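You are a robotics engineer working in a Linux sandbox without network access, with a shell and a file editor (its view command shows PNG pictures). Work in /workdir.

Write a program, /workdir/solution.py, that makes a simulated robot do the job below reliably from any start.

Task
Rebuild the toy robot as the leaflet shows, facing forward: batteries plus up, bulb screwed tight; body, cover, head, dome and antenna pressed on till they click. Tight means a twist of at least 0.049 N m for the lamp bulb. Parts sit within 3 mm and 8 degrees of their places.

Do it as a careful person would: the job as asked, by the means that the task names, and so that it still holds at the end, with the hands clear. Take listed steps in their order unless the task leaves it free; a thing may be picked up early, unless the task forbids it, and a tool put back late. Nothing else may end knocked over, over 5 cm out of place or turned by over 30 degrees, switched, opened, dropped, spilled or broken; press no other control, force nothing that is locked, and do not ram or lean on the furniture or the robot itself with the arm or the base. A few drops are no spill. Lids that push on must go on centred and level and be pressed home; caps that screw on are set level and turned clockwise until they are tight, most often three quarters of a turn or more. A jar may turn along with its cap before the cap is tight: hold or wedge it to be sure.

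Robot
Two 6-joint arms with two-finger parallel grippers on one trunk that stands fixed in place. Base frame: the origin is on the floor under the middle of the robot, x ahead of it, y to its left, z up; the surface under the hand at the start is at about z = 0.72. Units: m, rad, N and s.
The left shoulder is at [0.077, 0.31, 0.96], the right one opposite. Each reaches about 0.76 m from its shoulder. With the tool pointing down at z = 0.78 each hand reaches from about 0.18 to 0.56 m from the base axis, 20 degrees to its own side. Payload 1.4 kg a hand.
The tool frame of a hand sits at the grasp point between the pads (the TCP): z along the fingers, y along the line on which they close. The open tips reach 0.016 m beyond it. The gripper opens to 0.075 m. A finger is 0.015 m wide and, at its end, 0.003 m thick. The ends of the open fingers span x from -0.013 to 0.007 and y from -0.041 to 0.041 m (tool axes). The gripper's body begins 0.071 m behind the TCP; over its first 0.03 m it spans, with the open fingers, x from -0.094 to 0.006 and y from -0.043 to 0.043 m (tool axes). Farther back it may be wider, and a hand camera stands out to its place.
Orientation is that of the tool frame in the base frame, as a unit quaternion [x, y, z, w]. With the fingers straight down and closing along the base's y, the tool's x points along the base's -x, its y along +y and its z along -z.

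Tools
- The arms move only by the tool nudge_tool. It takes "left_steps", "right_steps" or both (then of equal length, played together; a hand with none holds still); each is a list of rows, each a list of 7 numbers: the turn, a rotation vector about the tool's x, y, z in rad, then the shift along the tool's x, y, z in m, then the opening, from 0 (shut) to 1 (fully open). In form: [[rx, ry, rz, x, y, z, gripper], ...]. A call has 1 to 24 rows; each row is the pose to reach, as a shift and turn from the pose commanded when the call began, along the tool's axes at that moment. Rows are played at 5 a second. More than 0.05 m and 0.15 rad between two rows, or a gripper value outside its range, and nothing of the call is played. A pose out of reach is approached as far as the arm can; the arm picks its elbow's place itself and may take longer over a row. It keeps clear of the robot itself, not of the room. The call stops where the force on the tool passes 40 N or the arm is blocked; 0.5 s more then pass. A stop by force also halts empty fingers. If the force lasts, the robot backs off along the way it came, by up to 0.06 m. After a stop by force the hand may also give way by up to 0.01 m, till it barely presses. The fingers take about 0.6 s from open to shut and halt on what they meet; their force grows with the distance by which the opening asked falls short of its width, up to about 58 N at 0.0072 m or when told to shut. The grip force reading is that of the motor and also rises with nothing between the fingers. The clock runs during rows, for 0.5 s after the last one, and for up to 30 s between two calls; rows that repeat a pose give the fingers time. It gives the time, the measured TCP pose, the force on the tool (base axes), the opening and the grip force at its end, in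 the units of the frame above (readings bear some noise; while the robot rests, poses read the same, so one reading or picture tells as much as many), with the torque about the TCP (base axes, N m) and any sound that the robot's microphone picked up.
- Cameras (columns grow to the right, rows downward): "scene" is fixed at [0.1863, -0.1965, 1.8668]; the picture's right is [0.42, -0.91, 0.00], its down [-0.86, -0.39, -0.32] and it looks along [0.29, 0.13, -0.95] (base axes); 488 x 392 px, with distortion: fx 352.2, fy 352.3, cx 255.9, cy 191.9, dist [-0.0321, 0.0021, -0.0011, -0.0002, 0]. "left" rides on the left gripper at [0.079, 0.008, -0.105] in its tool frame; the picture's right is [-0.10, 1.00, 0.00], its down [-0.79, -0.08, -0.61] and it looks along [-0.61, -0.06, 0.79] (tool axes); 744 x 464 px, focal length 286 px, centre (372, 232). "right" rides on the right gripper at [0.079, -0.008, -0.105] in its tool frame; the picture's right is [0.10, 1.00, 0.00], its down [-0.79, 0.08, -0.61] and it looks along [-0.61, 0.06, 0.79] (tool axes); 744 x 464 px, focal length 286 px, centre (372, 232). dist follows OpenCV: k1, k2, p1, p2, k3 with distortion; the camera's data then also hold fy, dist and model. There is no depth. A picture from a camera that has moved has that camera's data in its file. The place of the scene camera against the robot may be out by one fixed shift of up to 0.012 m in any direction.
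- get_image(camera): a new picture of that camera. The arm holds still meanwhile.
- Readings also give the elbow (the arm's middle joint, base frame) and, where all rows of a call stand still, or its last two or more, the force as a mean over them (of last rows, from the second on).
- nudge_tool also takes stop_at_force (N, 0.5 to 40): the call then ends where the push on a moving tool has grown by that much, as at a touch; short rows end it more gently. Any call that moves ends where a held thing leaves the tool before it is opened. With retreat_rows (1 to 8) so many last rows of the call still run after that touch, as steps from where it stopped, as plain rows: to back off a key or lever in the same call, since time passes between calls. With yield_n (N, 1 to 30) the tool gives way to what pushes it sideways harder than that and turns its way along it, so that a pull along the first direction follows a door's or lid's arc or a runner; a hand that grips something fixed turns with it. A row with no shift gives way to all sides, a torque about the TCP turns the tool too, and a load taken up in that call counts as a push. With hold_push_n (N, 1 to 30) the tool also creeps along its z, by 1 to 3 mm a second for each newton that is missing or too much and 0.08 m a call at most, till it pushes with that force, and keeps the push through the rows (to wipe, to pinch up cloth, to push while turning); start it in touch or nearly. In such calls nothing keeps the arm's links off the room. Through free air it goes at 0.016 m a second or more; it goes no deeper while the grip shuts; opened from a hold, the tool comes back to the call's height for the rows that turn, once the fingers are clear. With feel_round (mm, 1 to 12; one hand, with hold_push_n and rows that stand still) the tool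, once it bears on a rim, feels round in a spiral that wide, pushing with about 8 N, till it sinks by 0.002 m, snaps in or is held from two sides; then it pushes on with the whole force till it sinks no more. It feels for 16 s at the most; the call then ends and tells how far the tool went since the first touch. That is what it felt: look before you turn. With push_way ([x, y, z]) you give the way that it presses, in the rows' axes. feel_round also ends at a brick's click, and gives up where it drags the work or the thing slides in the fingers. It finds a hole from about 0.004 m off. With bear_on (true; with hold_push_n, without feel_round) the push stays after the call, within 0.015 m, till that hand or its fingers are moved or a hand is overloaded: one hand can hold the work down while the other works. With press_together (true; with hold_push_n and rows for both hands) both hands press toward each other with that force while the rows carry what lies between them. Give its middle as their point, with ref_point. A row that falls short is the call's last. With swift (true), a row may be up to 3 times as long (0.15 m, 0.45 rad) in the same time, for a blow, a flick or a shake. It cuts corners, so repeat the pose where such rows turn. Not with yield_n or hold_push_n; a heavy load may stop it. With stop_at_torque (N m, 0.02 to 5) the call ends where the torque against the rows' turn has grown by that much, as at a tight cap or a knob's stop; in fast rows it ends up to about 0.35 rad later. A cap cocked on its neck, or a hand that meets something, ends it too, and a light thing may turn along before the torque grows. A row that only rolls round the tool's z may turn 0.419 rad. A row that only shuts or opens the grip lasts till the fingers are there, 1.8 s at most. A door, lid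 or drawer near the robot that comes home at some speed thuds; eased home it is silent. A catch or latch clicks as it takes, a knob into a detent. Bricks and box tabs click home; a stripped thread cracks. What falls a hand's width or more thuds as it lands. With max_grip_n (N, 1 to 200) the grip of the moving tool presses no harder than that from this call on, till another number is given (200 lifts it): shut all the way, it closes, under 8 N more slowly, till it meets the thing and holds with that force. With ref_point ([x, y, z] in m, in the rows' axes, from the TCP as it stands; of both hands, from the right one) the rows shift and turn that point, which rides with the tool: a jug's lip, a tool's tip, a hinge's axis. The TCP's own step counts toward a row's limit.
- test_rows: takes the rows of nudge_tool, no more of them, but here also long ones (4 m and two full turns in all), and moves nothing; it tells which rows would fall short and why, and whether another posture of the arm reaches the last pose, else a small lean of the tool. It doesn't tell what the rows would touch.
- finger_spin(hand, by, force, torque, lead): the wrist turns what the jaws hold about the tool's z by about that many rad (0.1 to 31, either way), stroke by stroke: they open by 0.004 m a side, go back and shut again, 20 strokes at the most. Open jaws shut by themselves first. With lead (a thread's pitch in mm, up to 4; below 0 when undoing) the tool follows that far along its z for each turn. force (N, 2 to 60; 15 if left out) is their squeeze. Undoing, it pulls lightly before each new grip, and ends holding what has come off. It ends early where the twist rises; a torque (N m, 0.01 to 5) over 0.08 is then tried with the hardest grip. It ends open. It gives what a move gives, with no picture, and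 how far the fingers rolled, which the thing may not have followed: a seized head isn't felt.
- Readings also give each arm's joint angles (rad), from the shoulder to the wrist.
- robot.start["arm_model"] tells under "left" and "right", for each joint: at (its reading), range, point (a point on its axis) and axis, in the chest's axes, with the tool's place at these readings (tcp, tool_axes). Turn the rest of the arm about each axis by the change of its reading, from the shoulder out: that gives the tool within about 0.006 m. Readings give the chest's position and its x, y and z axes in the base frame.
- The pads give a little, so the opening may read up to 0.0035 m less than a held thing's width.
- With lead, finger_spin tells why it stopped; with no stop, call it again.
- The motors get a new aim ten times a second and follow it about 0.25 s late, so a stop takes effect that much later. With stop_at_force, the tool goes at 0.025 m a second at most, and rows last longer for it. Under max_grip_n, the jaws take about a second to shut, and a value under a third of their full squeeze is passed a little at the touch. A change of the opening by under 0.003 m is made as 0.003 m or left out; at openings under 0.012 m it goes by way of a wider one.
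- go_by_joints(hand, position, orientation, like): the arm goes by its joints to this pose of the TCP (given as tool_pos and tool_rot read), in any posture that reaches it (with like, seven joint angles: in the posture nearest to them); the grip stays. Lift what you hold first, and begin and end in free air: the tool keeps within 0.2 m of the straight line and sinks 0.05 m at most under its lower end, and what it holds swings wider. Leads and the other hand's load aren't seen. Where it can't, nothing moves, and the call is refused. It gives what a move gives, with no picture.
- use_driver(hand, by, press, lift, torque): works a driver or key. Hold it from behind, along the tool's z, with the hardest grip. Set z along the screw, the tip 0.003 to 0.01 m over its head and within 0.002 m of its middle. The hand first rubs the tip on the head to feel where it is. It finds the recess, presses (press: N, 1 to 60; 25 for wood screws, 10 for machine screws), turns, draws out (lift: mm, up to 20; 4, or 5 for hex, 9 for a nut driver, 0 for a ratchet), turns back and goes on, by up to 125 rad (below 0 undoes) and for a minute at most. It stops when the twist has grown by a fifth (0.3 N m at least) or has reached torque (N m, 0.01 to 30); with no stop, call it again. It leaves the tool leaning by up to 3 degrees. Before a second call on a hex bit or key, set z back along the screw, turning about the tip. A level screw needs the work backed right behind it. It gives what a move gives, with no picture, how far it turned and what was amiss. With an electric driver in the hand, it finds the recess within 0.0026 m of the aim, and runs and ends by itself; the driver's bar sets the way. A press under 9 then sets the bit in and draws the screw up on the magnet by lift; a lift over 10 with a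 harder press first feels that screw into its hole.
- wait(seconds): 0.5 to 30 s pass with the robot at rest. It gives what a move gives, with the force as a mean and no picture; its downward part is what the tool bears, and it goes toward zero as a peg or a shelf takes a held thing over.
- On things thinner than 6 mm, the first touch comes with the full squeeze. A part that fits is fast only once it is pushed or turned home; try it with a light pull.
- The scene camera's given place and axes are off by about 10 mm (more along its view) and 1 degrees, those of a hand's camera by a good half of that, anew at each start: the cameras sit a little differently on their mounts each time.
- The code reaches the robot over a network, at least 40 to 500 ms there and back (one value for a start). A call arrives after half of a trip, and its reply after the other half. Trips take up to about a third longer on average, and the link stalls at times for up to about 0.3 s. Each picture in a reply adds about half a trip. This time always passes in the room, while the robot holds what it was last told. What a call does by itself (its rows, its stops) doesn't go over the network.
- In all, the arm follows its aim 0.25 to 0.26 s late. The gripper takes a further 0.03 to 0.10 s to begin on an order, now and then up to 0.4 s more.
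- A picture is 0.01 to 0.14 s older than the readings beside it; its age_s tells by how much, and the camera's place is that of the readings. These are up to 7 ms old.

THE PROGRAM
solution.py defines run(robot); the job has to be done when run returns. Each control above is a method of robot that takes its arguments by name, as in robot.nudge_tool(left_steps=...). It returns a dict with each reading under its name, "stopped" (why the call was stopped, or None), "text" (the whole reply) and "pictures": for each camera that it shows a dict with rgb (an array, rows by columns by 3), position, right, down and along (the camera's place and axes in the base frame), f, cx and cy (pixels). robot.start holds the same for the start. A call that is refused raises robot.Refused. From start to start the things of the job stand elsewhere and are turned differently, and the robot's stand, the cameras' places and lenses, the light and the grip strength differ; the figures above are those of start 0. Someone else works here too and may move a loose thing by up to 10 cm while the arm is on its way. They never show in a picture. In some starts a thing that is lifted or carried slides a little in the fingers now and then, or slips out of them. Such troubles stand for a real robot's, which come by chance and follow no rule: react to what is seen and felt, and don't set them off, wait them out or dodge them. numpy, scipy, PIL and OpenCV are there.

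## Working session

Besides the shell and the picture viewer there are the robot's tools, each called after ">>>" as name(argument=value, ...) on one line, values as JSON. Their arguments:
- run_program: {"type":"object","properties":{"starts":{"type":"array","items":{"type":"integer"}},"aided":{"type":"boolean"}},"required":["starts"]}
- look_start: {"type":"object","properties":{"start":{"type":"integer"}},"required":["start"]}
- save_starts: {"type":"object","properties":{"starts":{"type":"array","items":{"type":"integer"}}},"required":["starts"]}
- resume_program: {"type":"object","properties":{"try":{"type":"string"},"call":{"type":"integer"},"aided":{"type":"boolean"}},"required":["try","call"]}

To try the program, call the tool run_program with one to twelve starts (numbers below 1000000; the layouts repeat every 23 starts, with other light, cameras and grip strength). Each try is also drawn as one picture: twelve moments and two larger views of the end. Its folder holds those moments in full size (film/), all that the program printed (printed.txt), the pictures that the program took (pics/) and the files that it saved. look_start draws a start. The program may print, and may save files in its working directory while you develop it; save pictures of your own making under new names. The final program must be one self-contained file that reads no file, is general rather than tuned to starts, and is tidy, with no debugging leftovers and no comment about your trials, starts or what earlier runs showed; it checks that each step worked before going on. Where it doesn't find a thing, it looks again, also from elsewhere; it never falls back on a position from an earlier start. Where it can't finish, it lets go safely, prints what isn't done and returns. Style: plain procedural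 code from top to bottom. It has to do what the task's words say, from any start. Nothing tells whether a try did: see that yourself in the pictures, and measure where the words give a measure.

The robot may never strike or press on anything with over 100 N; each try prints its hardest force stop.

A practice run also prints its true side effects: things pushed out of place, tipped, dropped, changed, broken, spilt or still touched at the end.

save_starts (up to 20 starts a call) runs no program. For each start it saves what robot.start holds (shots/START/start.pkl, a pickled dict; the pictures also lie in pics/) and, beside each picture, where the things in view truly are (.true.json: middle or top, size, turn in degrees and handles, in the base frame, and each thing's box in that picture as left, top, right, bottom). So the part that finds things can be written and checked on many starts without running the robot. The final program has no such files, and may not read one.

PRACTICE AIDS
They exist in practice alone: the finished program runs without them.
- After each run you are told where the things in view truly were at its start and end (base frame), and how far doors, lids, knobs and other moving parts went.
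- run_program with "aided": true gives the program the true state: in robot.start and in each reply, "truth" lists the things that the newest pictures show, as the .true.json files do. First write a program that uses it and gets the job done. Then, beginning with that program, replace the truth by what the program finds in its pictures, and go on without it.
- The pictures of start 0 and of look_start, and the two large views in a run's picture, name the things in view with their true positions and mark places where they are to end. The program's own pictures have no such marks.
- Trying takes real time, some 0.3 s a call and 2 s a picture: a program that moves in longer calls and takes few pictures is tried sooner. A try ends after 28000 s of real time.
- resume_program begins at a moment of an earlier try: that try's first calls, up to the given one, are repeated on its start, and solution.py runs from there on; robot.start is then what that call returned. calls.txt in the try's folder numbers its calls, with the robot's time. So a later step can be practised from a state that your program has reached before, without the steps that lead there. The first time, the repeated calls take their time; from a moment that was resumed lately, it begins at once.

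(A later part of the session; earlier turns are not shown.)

View /workdir/tmp/m.png

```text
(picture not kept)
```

```bash
cd /workdir; sed -n 1,175p src/h_plan.py
```

```text
# ---------------------------------------------------------------- Choosing grips, and stops on the table to change them

Z = 2
WORK = shift([0.32, -0.04, TABLE]) @ turn(2, -135 * DEG)  # where both hands reach the toy
STEPS = [  # the leaflet: a kind of part, what it goes on, its place there (mm) and its turn (degrees)
    ('base', 'room', (0, 0, 0), 0), ('leg', 'base', (20, 0, 30), 0), ('leg', 'base', (-20, 0, 30), 0), ('body', 'base', (0, 0, 80), 0),
    ('battery', 'body', (18, 5.3, 32.5), 0), ('battery', 'body', (-18, 5.3, 32.5), 0), ('panel', 'body', (0, -20.6, 22.5), 0),
    ('cover', 'body', (0, 0, 70), 0), ('arm', 'cover', (51.1, 0, -44), 0), ('arm', 'cover', (-51.1, 0, -44), 180),
    ('head', 'cover', (0, 0, 20), 0), ('bulb', 'head', (0, 0, 32), 0), ('dome', 'head', (0, 0, 40), 0), ('antenna', 'dome', (0, 0, 31), 0)]
HEADINGS = {STEPS[9]: -165 * DEG, STEPS[10]: -90 * DEG, STEPS[12]: -90 * DEG}  # to bring the far shoulder in reach, then to face the robot
ENTRY = dict(base=0, leg=64, body=14, battery=37.5, panel=47.5, cover=5, arm=16, head=10, bulb=8, dome=3, antenna=8)  # mm over the seat: first touch
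IN = dict(leg=61.5, body=12.3, battery=35.2, panel=45.2, cover=3.4, arm=13.9, head=8.8, bulb=5.8, dome=2.4, antenna=6.2)  # and: its foot is in
LET_GO = dict(leg=(0, 12, 24, 36), battery=(0, 8, 16), panel=(0, 8, 16))  # mm over the seat, for parts that slide home by themselves
CLICKS = ('body', 'cover', 'head', 'dome', 'antenna')
PRESSED_HELD = ('cover', 'head', 'antenna')  # the others are let go and then pressed on top
GRIPS = dict(  # the axis along which the jaws close, the width, a cost, and points for the pads' middle (mm)
    base=[(X, 48, 0, [(0, 0, 76)]), (X, 8, 0.7, [(20, 0, 76), (-20, 0, 76)]), (Y, 8, 1.5, [(20, 0, 76), (-20, 0, 76)])],
    leg=[(X, 26, 0, [(0, 0, 25), (0, 0, 37)]), (Y, 30, 0, [(0, 0, 25), (0, 0, 37)]), (Z, 50, 0.5, [(0, 0, 25)])],
    body=[(Y, 52.6, 0, [(x, 0, z) for x in (-30, 30) for z in (35, 52)]), (Z, 70, 0.5, [(0, 8, 35)]),
          (Z, 70, 0.8, [(x, 16, 35) for x in (-19, 0, 19)])],
    battery=[(X, 14.2, 0, [(0, 0, 38)]), (X, 14.2, 0.2, [(0, 0, 26)])],
    panel=[(Y, 4, 0, [(0, 0, 52)]), (X, 49.6, 0.6, [(0, 0, 50), (0, 0, 32)]), (X, 49.6, 2, [(0, -3, 46), (0, 3, 46)])],
    cover=[(Y, 52.4, 0, [(0, 0, 12)]), (X, 12, 0.6, [(0, 0, 25)]), (Y, 12, 0.6, [(0, 0, 25)]), (Y, 24, 2, [(-51, 0, 12), (51, 0, 12)])],
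    arm=[(Y, 18, 0, [(9, 0, 70), (21, 0, 70)]), (X, 40, 0.4, [(11, 0, 71)]), (Y, 15, 0.6, [(22.3, 0, 50)])],
    head=[(Y, 44, 0, [(0, 0, 22)]), (X, 56, 0.5, [(0, 0, 21.7)])],
    bulb=[(X, 14.6, 0, [(0, 0, 18)]), (Z, 29, 1, [(0, 0, 14.5)])],
    dome=[(X, 39.6, 0, [(0, 0, 14)]), (X, 13.6, 0.3, [(0, 0, 35)])],
    antenna=[(X, 11.6, 0, [(0, 0, 13.5)]), (X, 3.6, 1, [(0, 0, 28)]), (Z, 48, 2, [(0, 0, 24)])],
    rack=[(X, 22, 0, [(x, 65, z) for x in (-75, 30) for z in (60, 75)])])
PADS = [(-1, 2, 0), (-1, 9, 0.2), (-1, 11.5, 0.5), (3, 12, 0.8), (-4.5, 12, 0.8)]  # where that point lies on the pads (x, z), and a cost
SLIM = ('leg', 'battery', 'panel', 'cover', 'arm', 'bulb', 'antenna')  # kinds that may be held at the very tips
RESTS = dict(  # the ways in which a kind may be put down
    base=[UP], leg=[UP, (X, 90), (Y, 90)], body=WAYS['body'], battery=WAYS['battery'], panel=[(X, 90), (X, -90)], cover=WAYS['cover'],
    arm=[(X, 90), (X, -90)], head=WAYS['head'], bulb=[(X, 90)], dome=[UP, (X, 90)], antenna=[(X, 90)])
SPOTS = [(0.33, 0.13), (0.33, -0.21), (0.33, 0.21), (0.32, -0.33), (0.41, 0.2), (0.40, -0.27), (0.33, -0.44), (0.41, 0.08), (0.48, -0.07),
         (0.3, 0.17), (0.3, -0.26), (0.3, 0.24), (0.3, -0.39), (0.48, -0.02), (0.3, -0.5)]
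LIFT, PICK = 0.03, 2.5


def seat_of(step):
    """A step's place in the frame of what it goes on."""
    kind, _, place, angle = step
    return WORK if kind == 'base' else shift(np.multiply(place, MM)) @ turn(2, angle * DEG)


def hover_of(kind, share=1.0):
    """Where a part waits, in the frame of its seat, with this share of the usual room."""
    return shift([0.008 * share * (kind == 'arm'), 0, ENTRY[kind] * MM + share * dict(dome=0.03, base=0.02, cover=0.02).get(kind, 0.012)])


def symmetries(kind):
    """The turns that leave a thing the same."""
    if kind == 'leg':
        return np.array([rise(0.025) @ turn(0, a) @ turn(2, b) @ rise(-0.025) for a in (0, np.pi) for b in (0, np.pi)])
    return turn(2, np.arange(0, 360, 15 if kind in ROUND else 360) * DEG)


def opening_for(width):
    return min(width + 7 * MM, 75 * MM)


@functools.cache
def grips_of(kind):
    """The poses of the tool on a thing, in its frame, and their widths and costs."""
    grips = []
    for axis, width, cost, points in GRIPS[kind]:
        closing = [turn(2, -np.pi / 2), np.eye(4), turn(0, np.pi / 2)][axis]
        for point, flip, (x, z, more) in itertools.product(points, (0, np.pi), PADS[:5 if kind in SLIM else 2]):
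            tools = shift(np.multiply(point, MM)) @ closing @ turn(1, np.arange(48) * 7.5 * DEG) @ turn(2, flip) @ shift([-x * MM, 0, -z * MM])
            gaps = [gap_to(model_of(kind), np.eye(4), placed(tools @ rise(-back), gripper_balls(round(opening))))
                    for back, opening in zip((0, 0.012, 0.025, 0.04), [width + 3] + [opening_for(width * MM) / MM] * 3)]
            grips += [(T, width * MM, cost + more) for T in tools[np.min(gaps, 0) > 0.3 * MM]]
    return [np.array(column) for column in zip(*grips)]


def from_above(tools):
    """Which poses of the tool keep its body and camera over the table, and do not point up."""
    heights = tools[..., 2, :] @ np.array([[0.088, 0, -0.116, 1], [-0.084, 0, -0.06, 1]]).T - [0.025, 0.009]
    return (heights.min(-1) > TABLE) & (tools[..., 2, 2] < np.sin(6 * DEG))


def costs_at(name, places, grips, widths, moves):
    """For each place (a set of equal poses of the thing), hand and grip: the cost of holding it there, and the best of the poses.

    The hand must be free to draw back, and to make the given moves in the room's frame.
    """
    cost = np.full(places.shape[:2] + (2, len(grips)), np.inf, np.float32)
    backs, held = back_of(kind_of(name), grips), frames[name]['on'] in SIDE
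    least_room, least_gap = (0.02, -1.5 * MM) if held or frames[name].get('awkward') else (0.05, 1 * MM)
    for k, poses in enumerate(places):
        tools = poses[:, None] @ grips
        index, tools = np.argwhere(from_above(tools)), tools[from_above(tools)]
        lean = np.arccos(np.clip(-tools[:, 2, 2], -1, 1))
        for h, hand in enumerate(SIDE):
            some = np.flatnonzero(leeway(backward(hand, tools)) > -0.02)
            stages = np.stack([tools[some], tools[some] @ rise(-backs[index[some, 1]])] + [move @ tools[some] for move in moves], 1)
            q = joints_for(hand, stages)
            room = (leeway(q) + [0, 0.1 if held else 0.035, *[0.035] * len(moves)]).min(1)
            shunned = sum((travel_of(q[:, 0], failed) < 0.07 for other, failed in now['failed'] if other == hand), np.zeros(len(q)))
            for width in np.unique(widths[index[some[room > least_room], 1]]):
                few = np.flatnonzero((room > least_room) & (widths[index[some, 1]] == width))
                balls = gripper_balls(round(opening_for(width) / MM))
                gap = gap_to_room(np.concatenate([placed(stages[few, 0], balls), arm_balls(hand, q[few, 0])], 1), [name])
                few, gap = few[gap > least_gap], gap[gap > least_gap]
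                if len(few):
                    later = np.concatenate([placed(stages[few, 1:], balls[::2]), arm_balls(hand, q[few, 1:])], 2)
                    gap = np.minimum(gap, gap_to_room(later, [name]).min(1) - 1 * MM)
                    pose_index, grip_index = index[some[few]].T
                    cost[k, pose_index, h, grip_index] = np.where(gap > least_gap, 2 * (gap < 1 * MM), np.inf) + 0.6 * (lean[some[few]] / (45 * DEG)) ** 2 \
                        + 1.5 * ramp(gap, 7 * MM, 1 * MM) ** 2 + ramp(room[few], 0.25, 0.05) ** 2 + shunned[few] ** 2
    return cost.min(1), cost.argmin(1)


def rests_for(name, most):
    """Sets of equal poses in which a thing could be put down on the free part of the table. A panel on its face is tipped over backward."""
    kind, places, reach = kind_of(name), [], np.hypot(*np.ptp(shape(name)['corners'], axis=0)[[0, 2]]) / 2
    balls = np.array([[(x, y, TABLE + 0.008, reach)] for x, y in SPOTS])
    about = [(other, where(other)) for other in known() if other != name] + [('base', WORK), ('shop', now.get('shop', rise(2.0)))]
    gaps = np.min([gap_to(shape(other), T, balls) for other, T in about], 0)
    ways = [(X, 90), (X, -12)] if kind == 'panel' and where(name)[2, 1] > 0.7 else RESTS[kind]
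    for k, way in itertools.product(np.argsort(-gaps, kind='stable')[:min(most, np.sum(gaps > 0.01))], ways):
        equal = symmetries(kind) if way == UP or kind not in ROUND else np.array([np.eye(4)] * 23 + [turn(2, np.pi)])
        places += [shift([*SPOTS[k], TABLE]) @ heading @ lying(kind, way) @ equal for heading in headings(kind, way, 22.5)]
    return np.array(places)


def carried(name):
    """A thing and, if it is a foam, all that lies or leans on it."""
    return [other for other in riding('room') if other == name or (name in FOAMS and np.any(
        np.all(np.abs(placed(inv(where(name)) @ where(other), thing_balls(other))[:, :2]) < [0.094, 0.089], 1)))]


def shortfall(name, useful):
    """About how far (m) a thing is from having one of the useful grips, given for each hand, in reach and clear of everything."""
    (grips, widths, _), equal, least = grips_of(kind_of(name)), symmetries(kind_of(name))[::3], 1.0
    for (h, hand), width in itertools.product(enumerate(SIDE), np.unique(widths)):
        tools = ((where(name) @ equal)[:, None] @ grips[useful[h] & (widths == width)]).reshape(-1, 4, 4)
        tools = tools[from_above(tools)]
        lacks = 0.1 * np.maximum(0.1 - leeway(joints_for(hand, tools)), 0)
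        best = np.argsort(lacks)[:400:2]
        if len(best) and lacks[best[0]] < least:
            balls = placed(tools[best], gripper_balls(round(opening_for(width) / MM)))
            grounded = np.min(balls[..., 2] - balls[..., 3], -1) < TABLE + 2 * MM
            least = min(least, np.min(lacks[best] + grounded + 6 * np.maximum(2 * MM - gap_to_room(balls, [name]), 0)))
    return least


def grip_cost(name, onward=0, others=(), move=np.eye(4)):
    """How hard a thing is to take and bring on as it lies, or would be if it or others were moved so. Over 20, it cannot be taken."""
    (grips, widths, extra), before = grips_of(kind_of(name)), beliefs()
    for other in others:
        frames[other]['pose'] = move @ frames[other]['pose']
    cost = costs_at(name, (where(name) @ symmetries(kind_of(name)))[None], grips, widths, [rise(LIFT)])[0][0]
    cost = np.min(cost + extra + onward)
    cost = cost if cost < np.inf else 25 + 400 * shortfall(name, np.zeros((2, len(grips))) + onward < np.inf)
    go_back_to(*before)
    return cost


def easiest(name, grips, width, moves, extra=0):
    """The cost, the hand and the grip, of those given, that suit a thing best where it stands."""
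    cost = costs_at(name, where(name)[None, None], grips, np.full(len(grips), width), moves)[0][0] + extra
    h, g = np.unravel_index(cost.argmin(), cost.shape)
    return cost[h, g], list(SIDE)[h], grips[g]


def slide_of(name, point, way, length):
    """The move that a thing on the table makes when it is pushed at a point. It turns only till the fingers slide along it."""
    middle = middle_of(name)
    lever = np.cross(point - middle, way)[2]
    angle = np.clip(length * lever / ((0.68 * shape(name)['radius']) ** 2 + lever ** 2), -15 * DEG, 15 * DEG)
    return shift(middle + (length - angle * lever) * way) @ turn(2, angle) @ shift(-middle)
```

```bash
cd /workdir; export OMP_NUM_THREADS=1 OPENBLAS_NUM_THREADS=1; sed -n '/STEP 13/,$p' runs/032_start237/log.txt | awk -F'[][ ]' '$2>=845 && $2<=868' | cut -c1-210; sed -n '/STEP 13/,$p' runs/032_start237/log.txt | grep -e "true" -e PRINT -e heard | cut -c1-170 | tail -22; echo; sed -n '/STEP 13/,$p' runs/032_start231/log.txt | awk -F'[][ ]' '$2>=1014' | grep -v -e glide -e "look:" | cut -c1-130 | head -36; grep -n "def take_in" -A22 src/d_world.py
```

```text
[845 1715s]   glide: [0.1 0.0 -0.0 -0.5 0.4 -0.4] F[0.1, -1.0, 0.8]
[845 1715s]  let_go: est [321, -41, 987] y-91 t1 true [317, -43, 989] y-71 t2
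[845 1715s] put_in: est [321, -41, 987] y-91 t1 true [317, -43, 989] y-71 t2
[845 1715s] finish 
[847 1715s]  try_poses antenna 5 moved [1.7 -0.4 -0.0 0.7 -0.0 -0.3]
[847 1715s]  look: l arm 2=0.79 dome=0.76 antenna=0.51 | r cover=0.66 arm 1=0.79 arm 2=0.76 head=0.76 dome=0.64 antenna=0.68
[847 1715s]  look_at_toy: off [1.4 0.3 0.0 -0.0 0.5 1.7] s0.68 doubt 0.53
[847 1715s]  press_by_grip 
[848 1715s]   TEXT test_rows every row is in reach
[851 1723s]   TEXT test_rows every row is in reach
[854 1731s]   look: r antenna=0.76 cover=0.73 head=0.80 dome=0.76
[855 1733s]    glide: [0.0 -0.1 0.2 -0.4 0.4 0.8] F[-3.3, -2.2, -3.4]
[855 1733s]   bring 1 [-0.2 0.2 0.2 0.7 1.7 -7.8] > [0.0 -0.1 0.2 -0.4 0.4 0.8]
[856 1737s]   glide: [-0.0 -0.0 -0.2 -1.0 -0.4 0.4] F[0.8, 0.1, 0.4]
[858 1741s]   press: 6 at [321.5 -42.4 961.8] lean 15.2 F[0.2, 0.9, 9.9]
[859 1743s]   press: 11 at [321.4 -42.6 961. ] lean 15.0 F[0.2, 0.9, 13.8]
[860 1745s]   press: 15 at [321.5 -43.  960.5] lean 14.9 F[0.5, 0.4, 18.6]
[861 1747s]   press: 18 at [321.1 -42.9 960.2] lean 14.7 F[-1.2, -1.4, 18.9]
[862 1747s]   TEXT nudge_tool heard: snap
[862 1751s]   press: 21 at [319.5 -43.7 957.4] lean 14.1 F[-0.8, -0.1, 23.1]
[863 1751s]   TEXT nudge_tool heard: pop
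[866 1759s]   glide: [-0.0 0.0 0.2 -0.6 -0.1 -0.3] F[-1.4, -1.7, -1.5]
[866 1759s] finish: False
[866 1759s] finish 
[868 1759s]  look: l base=0.82 | r cover=0.74 arm 2=0.70 head=0.80 dome=0.75 antenna=0.76
[868 1759s]  look_at_toy: off [0.5 -0.4 0.0 -0.2 0.5 0.8] s0.76 doubt 1.70
[868 1759s]  press_by_grip 
[822 1672s] check_hold antenna 0.74 moved [0.2 -0.3 0.5 -1.8 0.2 0.9] w10.9 est [459, -357, 756] y170 t90 true [451, -360, 756] y169 t90
[826 1681s]  check_hold antenna 0.80 moved [-0.3 -0.5 -0.3 -0.8 0.1 1.0] w10.9 est [323, -41, 1004] y-91 t1 true [319, -44, 1006] y-71 t1
[845 1715s]  let_go: est [321, -41, 987] y-91 t1 true [317, -43, 989] y-71 t2
[845 1715s] put_in: est [321, -41, 987] y-91 t1 true [317, -43, 989] y-71 t2
[862 1747s]   TEXT nudge_tool heard: snap
[863 1751s]   TEXT nudge_tool heard: pop
[933 1900s] PRINT Trouble: the antenna is not in its seat.
[936 1904s]  inspect: antenna True doubt 1.3 rivals 0 est [322, -42, 986] y-89 t0 true [317, -43, 987] y-72 t0
[945 1921s] check_hold antenna 0.74 moved [0.2 -0.1 -0.1 -1.3 0.1 0.5] w10.9 est [322, -41, 1015] y136 t0 true [316, -44, 1016] y-73 t0
[948 1924s]  check_hold antenna 0.77 moved [0.1 0.5 0.0 -0.5 -0.0 0.6] w10.9 est [322, -41, 1005] y-92 t1 true [316, -44, 1006] y-75 t0
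[1009 2042s]   TEXT nudge_tool heard: snap
[1010 2047s]   TEXT nudge_tool heard: pop
[1015 2056s]  let_go: est [322, -41, 986] y-93 t1 true [317, -43, 986] y-77 t1
[1015 2056s] put_in: est [322, -41, 986] y-93 t1 true [317, -43, 986] y-77 t1
[1104 2247s] PRINT Trouble: the antenna is not in its seat.
[1107 2252s]  inspect: antenna True doubt 1.3 rivals 0 est [321, -41, 986] y-92 t0 true [317, -43, 987] y-86 t0
[1116 2267s] check_hold antenna 0.76 moved [0.4 0.3 -0.2 -1.5 0.0 0.8] w10.7 est [322, -41, 1015] y133 t1 true [316, -44, 1016] y-86 t0
[1119 2270s]  check_hold antenna 0.75 moved [0.1 0.4 0.0 -0.3 -0.0 0.4] w10.7 est [322, -41, 1004] y-93 t1 true [315, -44, 1006] y-87 t1
[1184 2404s]   TEXT nudge_tool heard: snap
[1188 2417s]  let_go: est [322, -41, 986] y-94 t2 true [317, -43, 987] y-88 t2
[1188 2417s] put_in: est [322, -41, 986] y-94 t2 true [317, -43, 987] y-88 t2
[1195 2433s] PRINT The toy robot is built.

[1014 1909s]   look_at_toy: off [-0.2 -1.5 0.0 1.0 0.7 3.5] s0.79 doubt 0.51
[1014 1909s]  lead_in: True
[1014 1909s]  lower_in 
[1015 1911s]  lower_in: True
[1015 1911s]  let_go antenna
[1018 1916s]  let_go: est [321, -39, 986] y-97 t1 true [335, -31, 988] y-139 t1
[1018 1916s] put_in: est [321, -39, 986] y-97 t1 true [335, -31, 988] y-139 t1
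[1018 1916s] finish 
[1020 1916s]  look_at_toy: off [1.5 -0.6 0.0 0.1 0.6 1.6] s0.74 doubt 0.57
[1020 1916s]  press_by_grip 
[1021 1916s]   TEXT test_rows every row is in reach
[1024 1922s]   TEXT test_rows every row is in reach
[1028 1932s]   bring 1 [0.5 0.1 0.6 0.4 3.7 -7.5] > [0.1 -0.1 0.1 -0.4 0.0 2.0]
[1031 1939s]   press: 6 at [320.7 -39.9 959.9] lean 14.2 F[0.0, -0.3, 8.3]
[1032 1941s]   press: 11 at [320.5 -39.7 958.8] lean 14.2 F[0.2, 0.1, 12.7]
[1033 1943s]   press: 15 at [320.2 -39.8 958.1] lean 14.1 F[0.0, 0.2, 17.8]
[1034 1944s]   press: 18 at [319.5 -40.5 956.6] lean 13.9 F[0.9, 1.1, 21.1]
[1035 1948s]   press: 21 at [318.7 -40.6 955.2] lean 13.7 F[-0.9, -0.7, 23.9]
[1036 1953s]   press: 24 at [318.8 -41.2 952.8] lean 13.4 F[0.8, 0.1, 25.5]
[1037 1957s]   press: 27 at [318.5 -41.1 950.2] lean 13.2 F[-1.8, -1.0, 27.6]
[1038 1961s]   press: 30 at [318.6 -41.1 949.5] lean 13.1 F[-1.5, -1.1, 30.4]
[1042 1968s] finish: False
[1042 1968s] finish 
[1044 1968s]  look_at_toy: off [0.1 -0.6 0.0 -0.5 -0.5 0.5] s0.76 doubt 1.80
[1044 1968s]  press_by_grip 
[1046 1969s]   TEXT test_rows every row is in reach
[1049 1973s]   bring 1 [0.2 0.0 2.2 1.0 2.9 -8.1] > [-0.0 0.0 -0.0 -0.2 -0.1 1.2]
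[1052 1980s]   press: 6 at [320.5 -39.5 958.9] lean 14.0 F[-0.3, -1.4, 7.8]
[1053 1981s]   press: 11 at [320.3 -39.5 957.6] lean 13.9 F[1.9, 0.7, 15.0]
[1054 1983s]   press: 15 at [320.1 -39.7 957. ] lean 13.8 F[0.2, 1.6, 18.1]
[1055 1985s]   press: 18 at [319.7 -39.9 956.2] lean 13.8 F[0.3, -0.7, 20.7]
[1056 1989s]   press: 21 at [318.3 -40.4 954.2] lean 13.5 F[-0.4, -1.3, 23.0]
[1057 1993s]   press: 24 at [318.3 -40.6 951.4] lean 13.3 F[0.4, -1.0, 26.8]
[1058 1997s]   press: 27 at [318.4 -41.1 945. ] lean 12.8 F[-0.8, 0.2, 26.8]
[1059 2002s]   press: 30 at [318.5 -41.2 942.4] lean 12.6 F[-1.2, -0.8, 31.3]
[1063 2008s] finish: False
67:def take_in(reply):
68-    """Notes a reply's readings. The farther an arm has gone, the less is left of what was known of its drift."""
69-    sounds = reply['text'].partition('heard:')[2]
70-    now.update(reply=reply, clicked=(now['clicked'] or 'snap' in sounds or 'click' in sounds) and 'pop' not in sounds)
71-    for hand, arm in arms.items():
72-        q, drift = read_joints(hand, reply), hand + ' drift'
73-        kept = np.exp(-np.linalg.norm(q - arm['q']) / 0.3)
74-        errors[drift] *= kept
75-        now['P'][SPAN[drift]] *= kept
76-        now['P'][:, SPAN[drift]] *= kept
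77-        loosen(drift, np.diag((1 - kept ** 2) * DRIFT ** 2))
78-        arm.update(q=q, width=reply[hand + '_gripper_width'])
79-
80-
81-def joint_error(hand, q):
82-    return errors[hand + ' offset'] + errors[hand + ' sag'] * own_weight(q) + errors[hand + ' drift']
83-
84-
85-def step_up(name):
86-    """What a hand, camera or thing is on, and its pose there."""
87-    if name in SIDE:
88-        return name + ' shoulder', forward(name, arms[name]['q'] + joint_error(name, arms[name]['q']))
89-    return frames[name]['on'], frames[name]['pose']
```

```bash
cd /workdir; sed -n 1,66p src/d_world.py | grep -n "def enter" -A16; grep -n "def relabel" -A12 src/*.py; grep -n "def enter" -A12 src/d_world.py;  grep -n "def unit" -A4 src/a_geometry.py; grep -n "def beliefs" -A14 src/d_world.py; sed -n 176,298p src/h_plan.py; cat dev/t_plan.py
```

```text
41:def enter(name, parent, T, covariance):
42-    frames.setdefault(name, dict(best=0, fumbles=0)).update(on=parent, misses=0, trust=0, resting=False)
43-    put(name, T)
44-    loosen(name, covariance)
45-
46-
47-def loosen(name, covariance):
48-    now['P'][SPAN[name], SPAN[name]] += covariance
49-
50-
51-def begin(robot):
52-    now.clear()
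53-    now.update(robot=robot, reply=robot.start, P=np.zeros((SIZE, SIZE)), clicked=False, worker='left', failed=[], trying=[])
54-    frames.clear()
55-    enter('stand', 'room', np.eye(4), spread_about(np.eye(4), [0, 0, 0.9], [0.5, 0.8, 0], [0, 0, 4]))
56-    for hand in SIDE:
57-        q, picture = read_joints(hand, robot.start), robot.start['pictures'][hand]
src/d_world.py:174:def relabel(name, S):
src/d_world.py-175-    """Turns the thing's own frame."""
src/d_world.py-176-    F = np.eye(SIZE)
src/d_world.py-177-    F[SPAN[name], SPAN[name]] = adjoint(inv(S))
src/d_world.py-178-    now['P'] = F @ now['P'] @ F.T
src/d_world.py-179-    frames[name]['pose'] = frames[name]['pose'] @ S
src/d_world.py-180-
src/d_world.py-181-
src/d_world.py-182-def tool_at(hand, q):
src/d_world.py-183-    return where(hand + ' shoulder') @ forward(hand, q + joint_error(hand, q))
src/d_world.py-184-
src/d_world.py-185-
src/d_world.py-186-def joints_for(hand, T):
41:def enter(name, parent, T, covariance):
42-    frames.setdefault(name, dict(best=0, fumbles=0)).update(on=parent, misses=0, trust=0, resting=False)
43-    put(name, T)
44-    loosen(name, covariance)
45-
46-
47-def loosen(name, covariance):
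48-    now['P'][SPAN[name], SPAN[name]] += covariance
49-
50-
51-def begin(robot):
52-    now.clear()
53-    now.update(robot=robot, reply=robot.start, P=np.zeros((SIZE, SIZE)), clicked=False, worker='left', failed=[], trying=[])
26:def unit(v):
27-    return v / (np.linalg.norm(v, axis=-1, keepdims=True) + 1e-12)
28-
29-
30-def shift(v):
135:def beliefs():
136-    return now['P'].copy(), {name: frame['pose'] for name, frame in frames.items()}, {name: error.copy() for name, error in errors.items()}
137-
138-
139-def go_back_to(P, poses, old_errors):
140-    now['P'] = P.copy()
141-    errors.update({name: error.copy() for name, error in old_errors.items()})
142-    for name, T in poses.items():
143-        frames[name]['pose'] = T
144-
145-
146-def assume(frame, name, wanted, point, degrees, millimetres):
147-    """Tells the filter that a thing has this pose in a frame, within so much about and along the frame's axes at one of its points."""
148-    T, J = relative(frame, name)
149-    A = adjoint(inv(pose(wanted[:3, :3].T, point)))

def handles_of(name):
    """Where a thing can be pushed low down or hooked over an edge with shut fingers, or pulled by a post.

    Each comes with the point, the way, how far, poses for the tool, and the grip's width.
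    """
    corners, fingers = apply(where(name), shape(name)['corners']), gripper_balls(0)
    low = TABLE + 0.007 if name in FOAMS else max(TABLE + 0.007, 0.6 * corners[:, 2].min() + 0.4 * corners[:, 2].max())
    ring = np.c_[cv2.boxPoints(cv2.minAreaRect(np.float32(corners[:, :2] / MM))) * MM, np.zeros(4)]
    tools = (turn(2, np.arange(12) * 30 * DEG)[:, None, None] @ turn(1, np.pi - np.array([0, 20, 35, 48, 60]) * DEG)[:, None]
             @ turn(2, np.arange(4) * 90 * DEG) @ shift(-TIPS_END)).reshape(-1, 4, 4)
    shares, lengths = ([0.35, 0.5, 0.65], [0.022]) if name in FOAMS else ([0.14, 0.5, 0.86], [0.02, 0.04])
    for a, b in zip(ring, np.roll(ring, 1, 0)):
        way = unit(ring.mean(0) - (a + b) / 2)
        edge = corners[(corners - a) @ way < 0.02, 2].max()
        handles = [(share, low, 0.012, length) for share in shares for length in lengths]
        handles += [(share, edge - 0.011, 0.028, 0.045) for share in (0.3, 0.5, 0.7) if name in ('body', 'head') and way[0] < -0.65]
        for share, height, off, length in handles:
            point = a + share * (b - a) + [0, 0, height]
            starts = shift(point - off * way) @ tools
            before, after = (gap_to(shape(name), where(name), placed(shift(ahead * way) @ starts, fingers)) for ahead in (0, 0.02))
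            yield point, way, length, inv(where(name)) @ starts[(before > 4 * MM) & ((after < 0) | (height == low))], -7 * MM
    for x, angle in itertools.product((-0.075, 0.03), (-50, 0, 50)) if name == 'rack' else []:
        grips, widths, _ = grips_of(name)
        yield apply(where(name), np.array([x, 0.065, 0.07])), -turn(2, angle * DEG)[:3, 0], 0.035, grips[grips[:, 0, 3] * x > 0], widths[0]


def gap_between(name, T, other):
    """The gap between a thing at T and another where it is."""
    return min(gap_to(shape(other), where(other), placed(T, thing_balls(name))), gap_to(shape(name), T, placed(where(other), thing_balls(other))))


def strayed(name, move=np.eye(4)):
    """How far a thing is from its place before the first shove, or would be after a move, as a share of 5 cm or of 30 degrees."""
    T = inv(frames[name].get('origin', where(name))) @ move @ where(name)
    return max(np.linalg.norm(T[:2, 3]) / 0.05, abs(untwist(T)[2]) / (30 * DEG))


def shoves_of(name):
    """The shoves that a thing on the table allows. It costs more to push other loose parts along, or a foam so far that it has to go back."""
    neighbours = [other for other in known() if other not in carried(name) and name not in carried(other)]
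    for point, way, length, grips, width in [] if is_sunk(name) else handles_of(name):
        move = slide_of(name, point, way, length)
        met = [other for other in neighbours
               if gap_between(name, move @ where(name), other) < min(gap_between(name, where(name), other), 0.004) - 0.003]
        far = strayed(name, move) if name in FOAMS else 0
        if len(grips) and not any(other in FOAMS or 'step' in frames[other] for other in met) and far < 1.6:
            cost, hand, grip = easiest(name, grips, width, [shift(way * (length + 0.008))])
            travel = length + max(gap_to(shape(name), np.eye(4), placed(grip, gripper_balls(0))), 0)
            if cost < np.inf:
                cost = 0.4 * cost + 4 * len(met) + 6 * (far > 0.75)
                yield dict(cost=cost, hand=hand, grip=grip, width=width, way=way, travel=travel, move=move, met=met)


def shove_cost(cost_if, name, shove):
    """What a shove costs and leaves to do. It may well fall short and not turn the thing as it should, so it had better lead toward the robot."""
    travel = apply(shove['move'], middle_of(name)) - middle_of(name)
    return shove['cost'] + 40 * travel[0] + 0.7 * cost_if(carried(name), shove['move']) + 0.3 * cost_if(carried(name), shift(0.65 * travel))


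def way_out(name, step):
    """The best way to a thing that is hard to grip: another part to set aside, or a thing and a shove for it. None if nothing helps."""
    near = [other for other in riding('room') if other != name and 'step' not in frames[other]
            and np.linalg.norm(middle_of(other) - middle_of(name)) < 0.13 + shape(other)['radius']]
    kind, (grips, widths, extra) = kind_of(name), grips_of(kind_of(name))
    from_under = (np.abs((where(name) @ grips)[:, 2, 1]) > 0.7) & (kind not in ROUND)
    cost_if = functools.partial(grip_cost, name, onward_costs(name, step, grips, widths, extra, np.inf)[0] + np.where(from_under, np.inf, 0))
    better, ways = cost_if() - 0.5, []
    for other in near:
        gone = cost_if([other], rise(1.0))
        if other in FOAMS and (gone < better or name in carried(other)):
            ways += [(shove_cost(cost_if, other, shove), (other, shove)) for shove in shoves_of(other)]
        elif gone < better and RESTS[kind_of(other)]:
            ways += [(gone + 0.4 * grip_cost(other), (other, None))]
    ways = [way for way in ways if way[0] < better] + [(better + 12 * (better > 20), None)]
    ways += [(shove_cost(cost_if, name, shove) + 1, (name, shove)) for shove in shoves_of(name)]
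    return min(ways, key=lambda way: way[0])[1]


def onward_costs(name, step, grips, widths, extra, start):
    """For each hand and grip: the cost of the rest of the way, the pose in which to leave the thing next, and whether that is over its seat."""
    kind, direct, targets = kind_of(name), np.full((2, len(grips)), np.inf), np.zeros((2, len(grips), 4, 4))
    for height in np.multiply(LET_GO.get(kind, [0]), MM) if step else []:
        seat = where(step[1]) @ seat_of(step)
        places = seat @ rise(height) @ symmetries(kind)
        hover = seat @ hover_of(kind, 0.45 if frames[name]['on'] in SIDE else 1) @ rise(-height) @ inv(seat)
        cost, best = (a[0] for a in costs_at(name, places[None], grips, widths, [hover]))
        cost = cost + 20 * height + 1.2 * (kind in PRESSED_HELD) * ((places[best] @ grips)[..., 2, 2] > -np.cos(32 * DEG))
        targets[cost < direct], direct = places[best][cost < direct], np.minimum(cost, direct)
    value, places = direct, rests_for(name, 5) if (start + direct).min() > PICK + 2 else []
    if len(places):
        cost, best = costs_at(name, places, grips, widths, [rise(LIFT)])
        onward = np.zeros(len(places))
        for _ in range(4 if step else 0):
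            onward = PICK + (cost + extra + value).min((1, 2))
            value = np.minimum(value, (cost + onward[:, None, None]).min(0))
        via = cost + onward[:, None, None]
        value, stop = np.minimum(direct, via.min(0)), via.argmin(0)
        targets[value < direct] = places[stop, np.take_along_axis(best, stop[None], 0)[0]][value < direct]
    return value, targets, value == direct


def plan(name, step):
    """The next move toward a step's seat (with no step: out of the way), or None if there is none.

    It gives the cost, the hand, the grip and its width, and the pose in which to leave the thing: either on the table or over its seat.
    """
    kind, holder = kind_of(name), frames[name]['on']
    grips, widths, extra = grips_of(kind)
    if holder in SIDE:
        grips, widths, extra = np.r_[grips, [inv(frames[name]['pose'])]], np.r_[widths, frames[name]['width']], np.r_[extra, np.inf]
        start, turned = np.full((2, len(grips)), np.inf), np.zeros((2, len(grips)), int)
        start[list(SIDE).index(holder), -1] = 0
    else:
        start, turned = (a[0] for a in costs_at(name, (where(name) @ symmetries(kind))[None], grips, widths, [rise(LIFT)]))
        start = start + extra
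    if start.min() == np.inf:
        return None
    value, targets, last = onward_costs(name, step, grips, widths, extra, start)
    h, g = np.unravel_index(np.argmin(start + value), start.shape)
    if start[h, g] + value[h, g] < np.inf:
        return dict(cost=start[h, g] + value[h, g], hand=list(SIDE)[h], grip=grips[g], width=widths[g], turn=symmetries(kind)[turned[h, g]],
                    target=targets[h, g], last=last[h, g])
"""[ONLY=kinds DX= DROP=n SEED=] t_plan.py layouts...  offline planner; DROP puts the part at random"""
exec(compile(open('/workdir/dev/full.py').read(),'/workdir/dev/full.py','exec'));exec(open('/workdir/dev/tools.py').read());exec(open('/workdir/dev/layout.py').read())
def lean(T): return np.degrees(np.arccos(-T[2,2]))
ERR=int(os.environ.get('ERR',0));only=os.environ.get('ONLY');DROP=int(os.environ.get('DROP',0));ch=np.random.default_rng(int(os.environ.get('SEED',0)))
def solve(n,step):
    o='';p=plan(n,step)
    for k in range(9):
        if p: break
        w=way_out(n,step)
        if not w:
            if frames[n].get('awkward'): break
            frames[n]['awkward']=True;o+='AWK ';p=plan(n,step);continue
        if w[1]:
            s=w[1];m=middle_of(w[0]);frames[w[0]].setdefault('origin',where(w[0]))
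            d=untwist(shift(-m)@s['move']@shift(m))
            if ERR: d=d*np.r_[[ch.uniform(.6,1.2)]*3,[ch.uniform(.75,1.1)]*3]+[0,0,ch.normal(0,3)*DEG,*ch.normal(0,.002,2),0]
            for x in carried(w[0])+s['met']: frames[x]['pose']=shift(m)@twist(d)@shift(-m)@where(x)
            if w[0]==n and not is_sunk(n):
                c=apply(where(n),shape(n)['corners']);g=ground_under(placed(where(n),thing_balls(n))[:,:3])
                if g.max()<TABLE+.001 and n=='body': frames[n]['pose']=shift([*middle_of(n)[:2],TABLE])@turn(2,np.arctan2(where(n)[1,0],where(n)[0,0]))@lying('body',(X,90))
            o+=f"{'PULL' if s['width']>0 else 'PUSH'} {w[0]} {np.round(s['way'][:2],1)} c{s['cost']:.1f} "
        else:
            p=plan(w[0],None);o+=f"PARK {w[0]} "
            if p: frames[w[0]]['pose']=p['target']
        p=plan(n,step)
    if not p: return o+'NONE'
    o+=f"{p['cost']:.1f}";frames[n]['awkward']=False
    for k in range(6):
        o+=f" {p['hand'][0]}{p['width']*1e3:.0f}:{lean(where(n)@p['turn']@p['grip']):.0f}>{lean(p['target']@p['grip']):.0f}"
        if p['last']: break
        frames[n]['pose']=p['target'];p=plan(n,step)
        if not p: return o+' LOST'
    return o
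def drop(n):
    kind=kind_of(n)
    while True:
        way=WAYS[kind][ch.integers(len(WAYS[kind]))]
        if (way==UP and kind in('panel','arm','bulb')) or (kind=='arm' and way==(Y,90)): continue
        x,y=ch.uniform(.27,.6),ch.uniform(-.42,.26);yaw=ch.uniform(0,360)
        T=shift([x,y,0])@turn(2,yaw*DEG)@lying(kind,way);g=ground_under(apply(T,shape(n)['corners']))
        if np.ptp(g): continue
        T=rise(g[0])@T
        if min(gap_to(shape(o),where(o),placed(rise(.002)@T,thing_balls(n))) for o in known() if o!=n)>0.001: frames[n]['pose']=T;return f'{way} {x:.3f} {y:.3f} {yaw:.0f} z{g[0]:.3f}'
if __name__=='__main__':
  for s in map(int,sys.argv[1:]):
    load(s);D=shift([float(os.environ.get('DX',0)),0,0]) if not ERR else shift([ch.uniform(-.022,.022),ch.uniform(-.012,.012),0]);[frames[n].update(pose=D@where(n)) for n in known()];now['shop']=D@now['shop'];[errors.update({h+' offset':ERR*ch.normal(0,[.7,.7,.7,2.5,2.5,2.5])*DEG}) for h in SIDE];t0=time.process_time();out=[];done=set()
    for step in STEPS:
        if step in HEADINGS:
            m=shift(middle_of('base'));M=m@turn(2,askew(HEADINGS[step]))@inv(m)
            for x in done: frames[x]['pose']=M@where(x)
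        names=sorted([n for n in known() if kind_of(n)==step[0] and n not in done],key=lambda n:middle_of(n)[0])
        if not names: n=[p for p in PARTS if kind_of(p)==step[0] and p not in frames][0];enter(n,'room',np.eye(4),spread(1,1));out.append('-')
        else:
            n=names[0]
            if not only or step[0] in only:
                for k in range(DROP):
                    b=beliefs();d=drop(n);print(s,n,d,'|',solve(n,step),flush=True);go_back_to(*b);[frames[x].pop('origin',0) for x in known()]
                if not DROP: out.append(f'{step[0][:4]} {solve(n,step)}')
        done.add(n);frames[n]['step']=step;frames[n]['pose']=where(step[1])@seat_of(step)
    for f in FOAMS:
        for k in range(5):
            if f not in frames or strayed(f)<.8: break
            push=min(shoves_of(f), key=lambda push: strayed(f, push['move']) + 0.02 * push['cost'], default=None)
            if push: out.append(f"BACK {f} {strayed(f):.2f}>{strayed(f,push['move']):.2f}");frames[f]['pose']=push['move']@where(f)
    print(s,np.round(D[:2,3]*1e3),np.round(np.degrees([errors[h+' offset'][3] for h in SIDE])),'cpu%.0f'%(time.process_time()-t0),' | '.join(out),{f:round(strayed(f)*50) for f in FOAMS if 'origin' in frames[f]},flush=True)
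```

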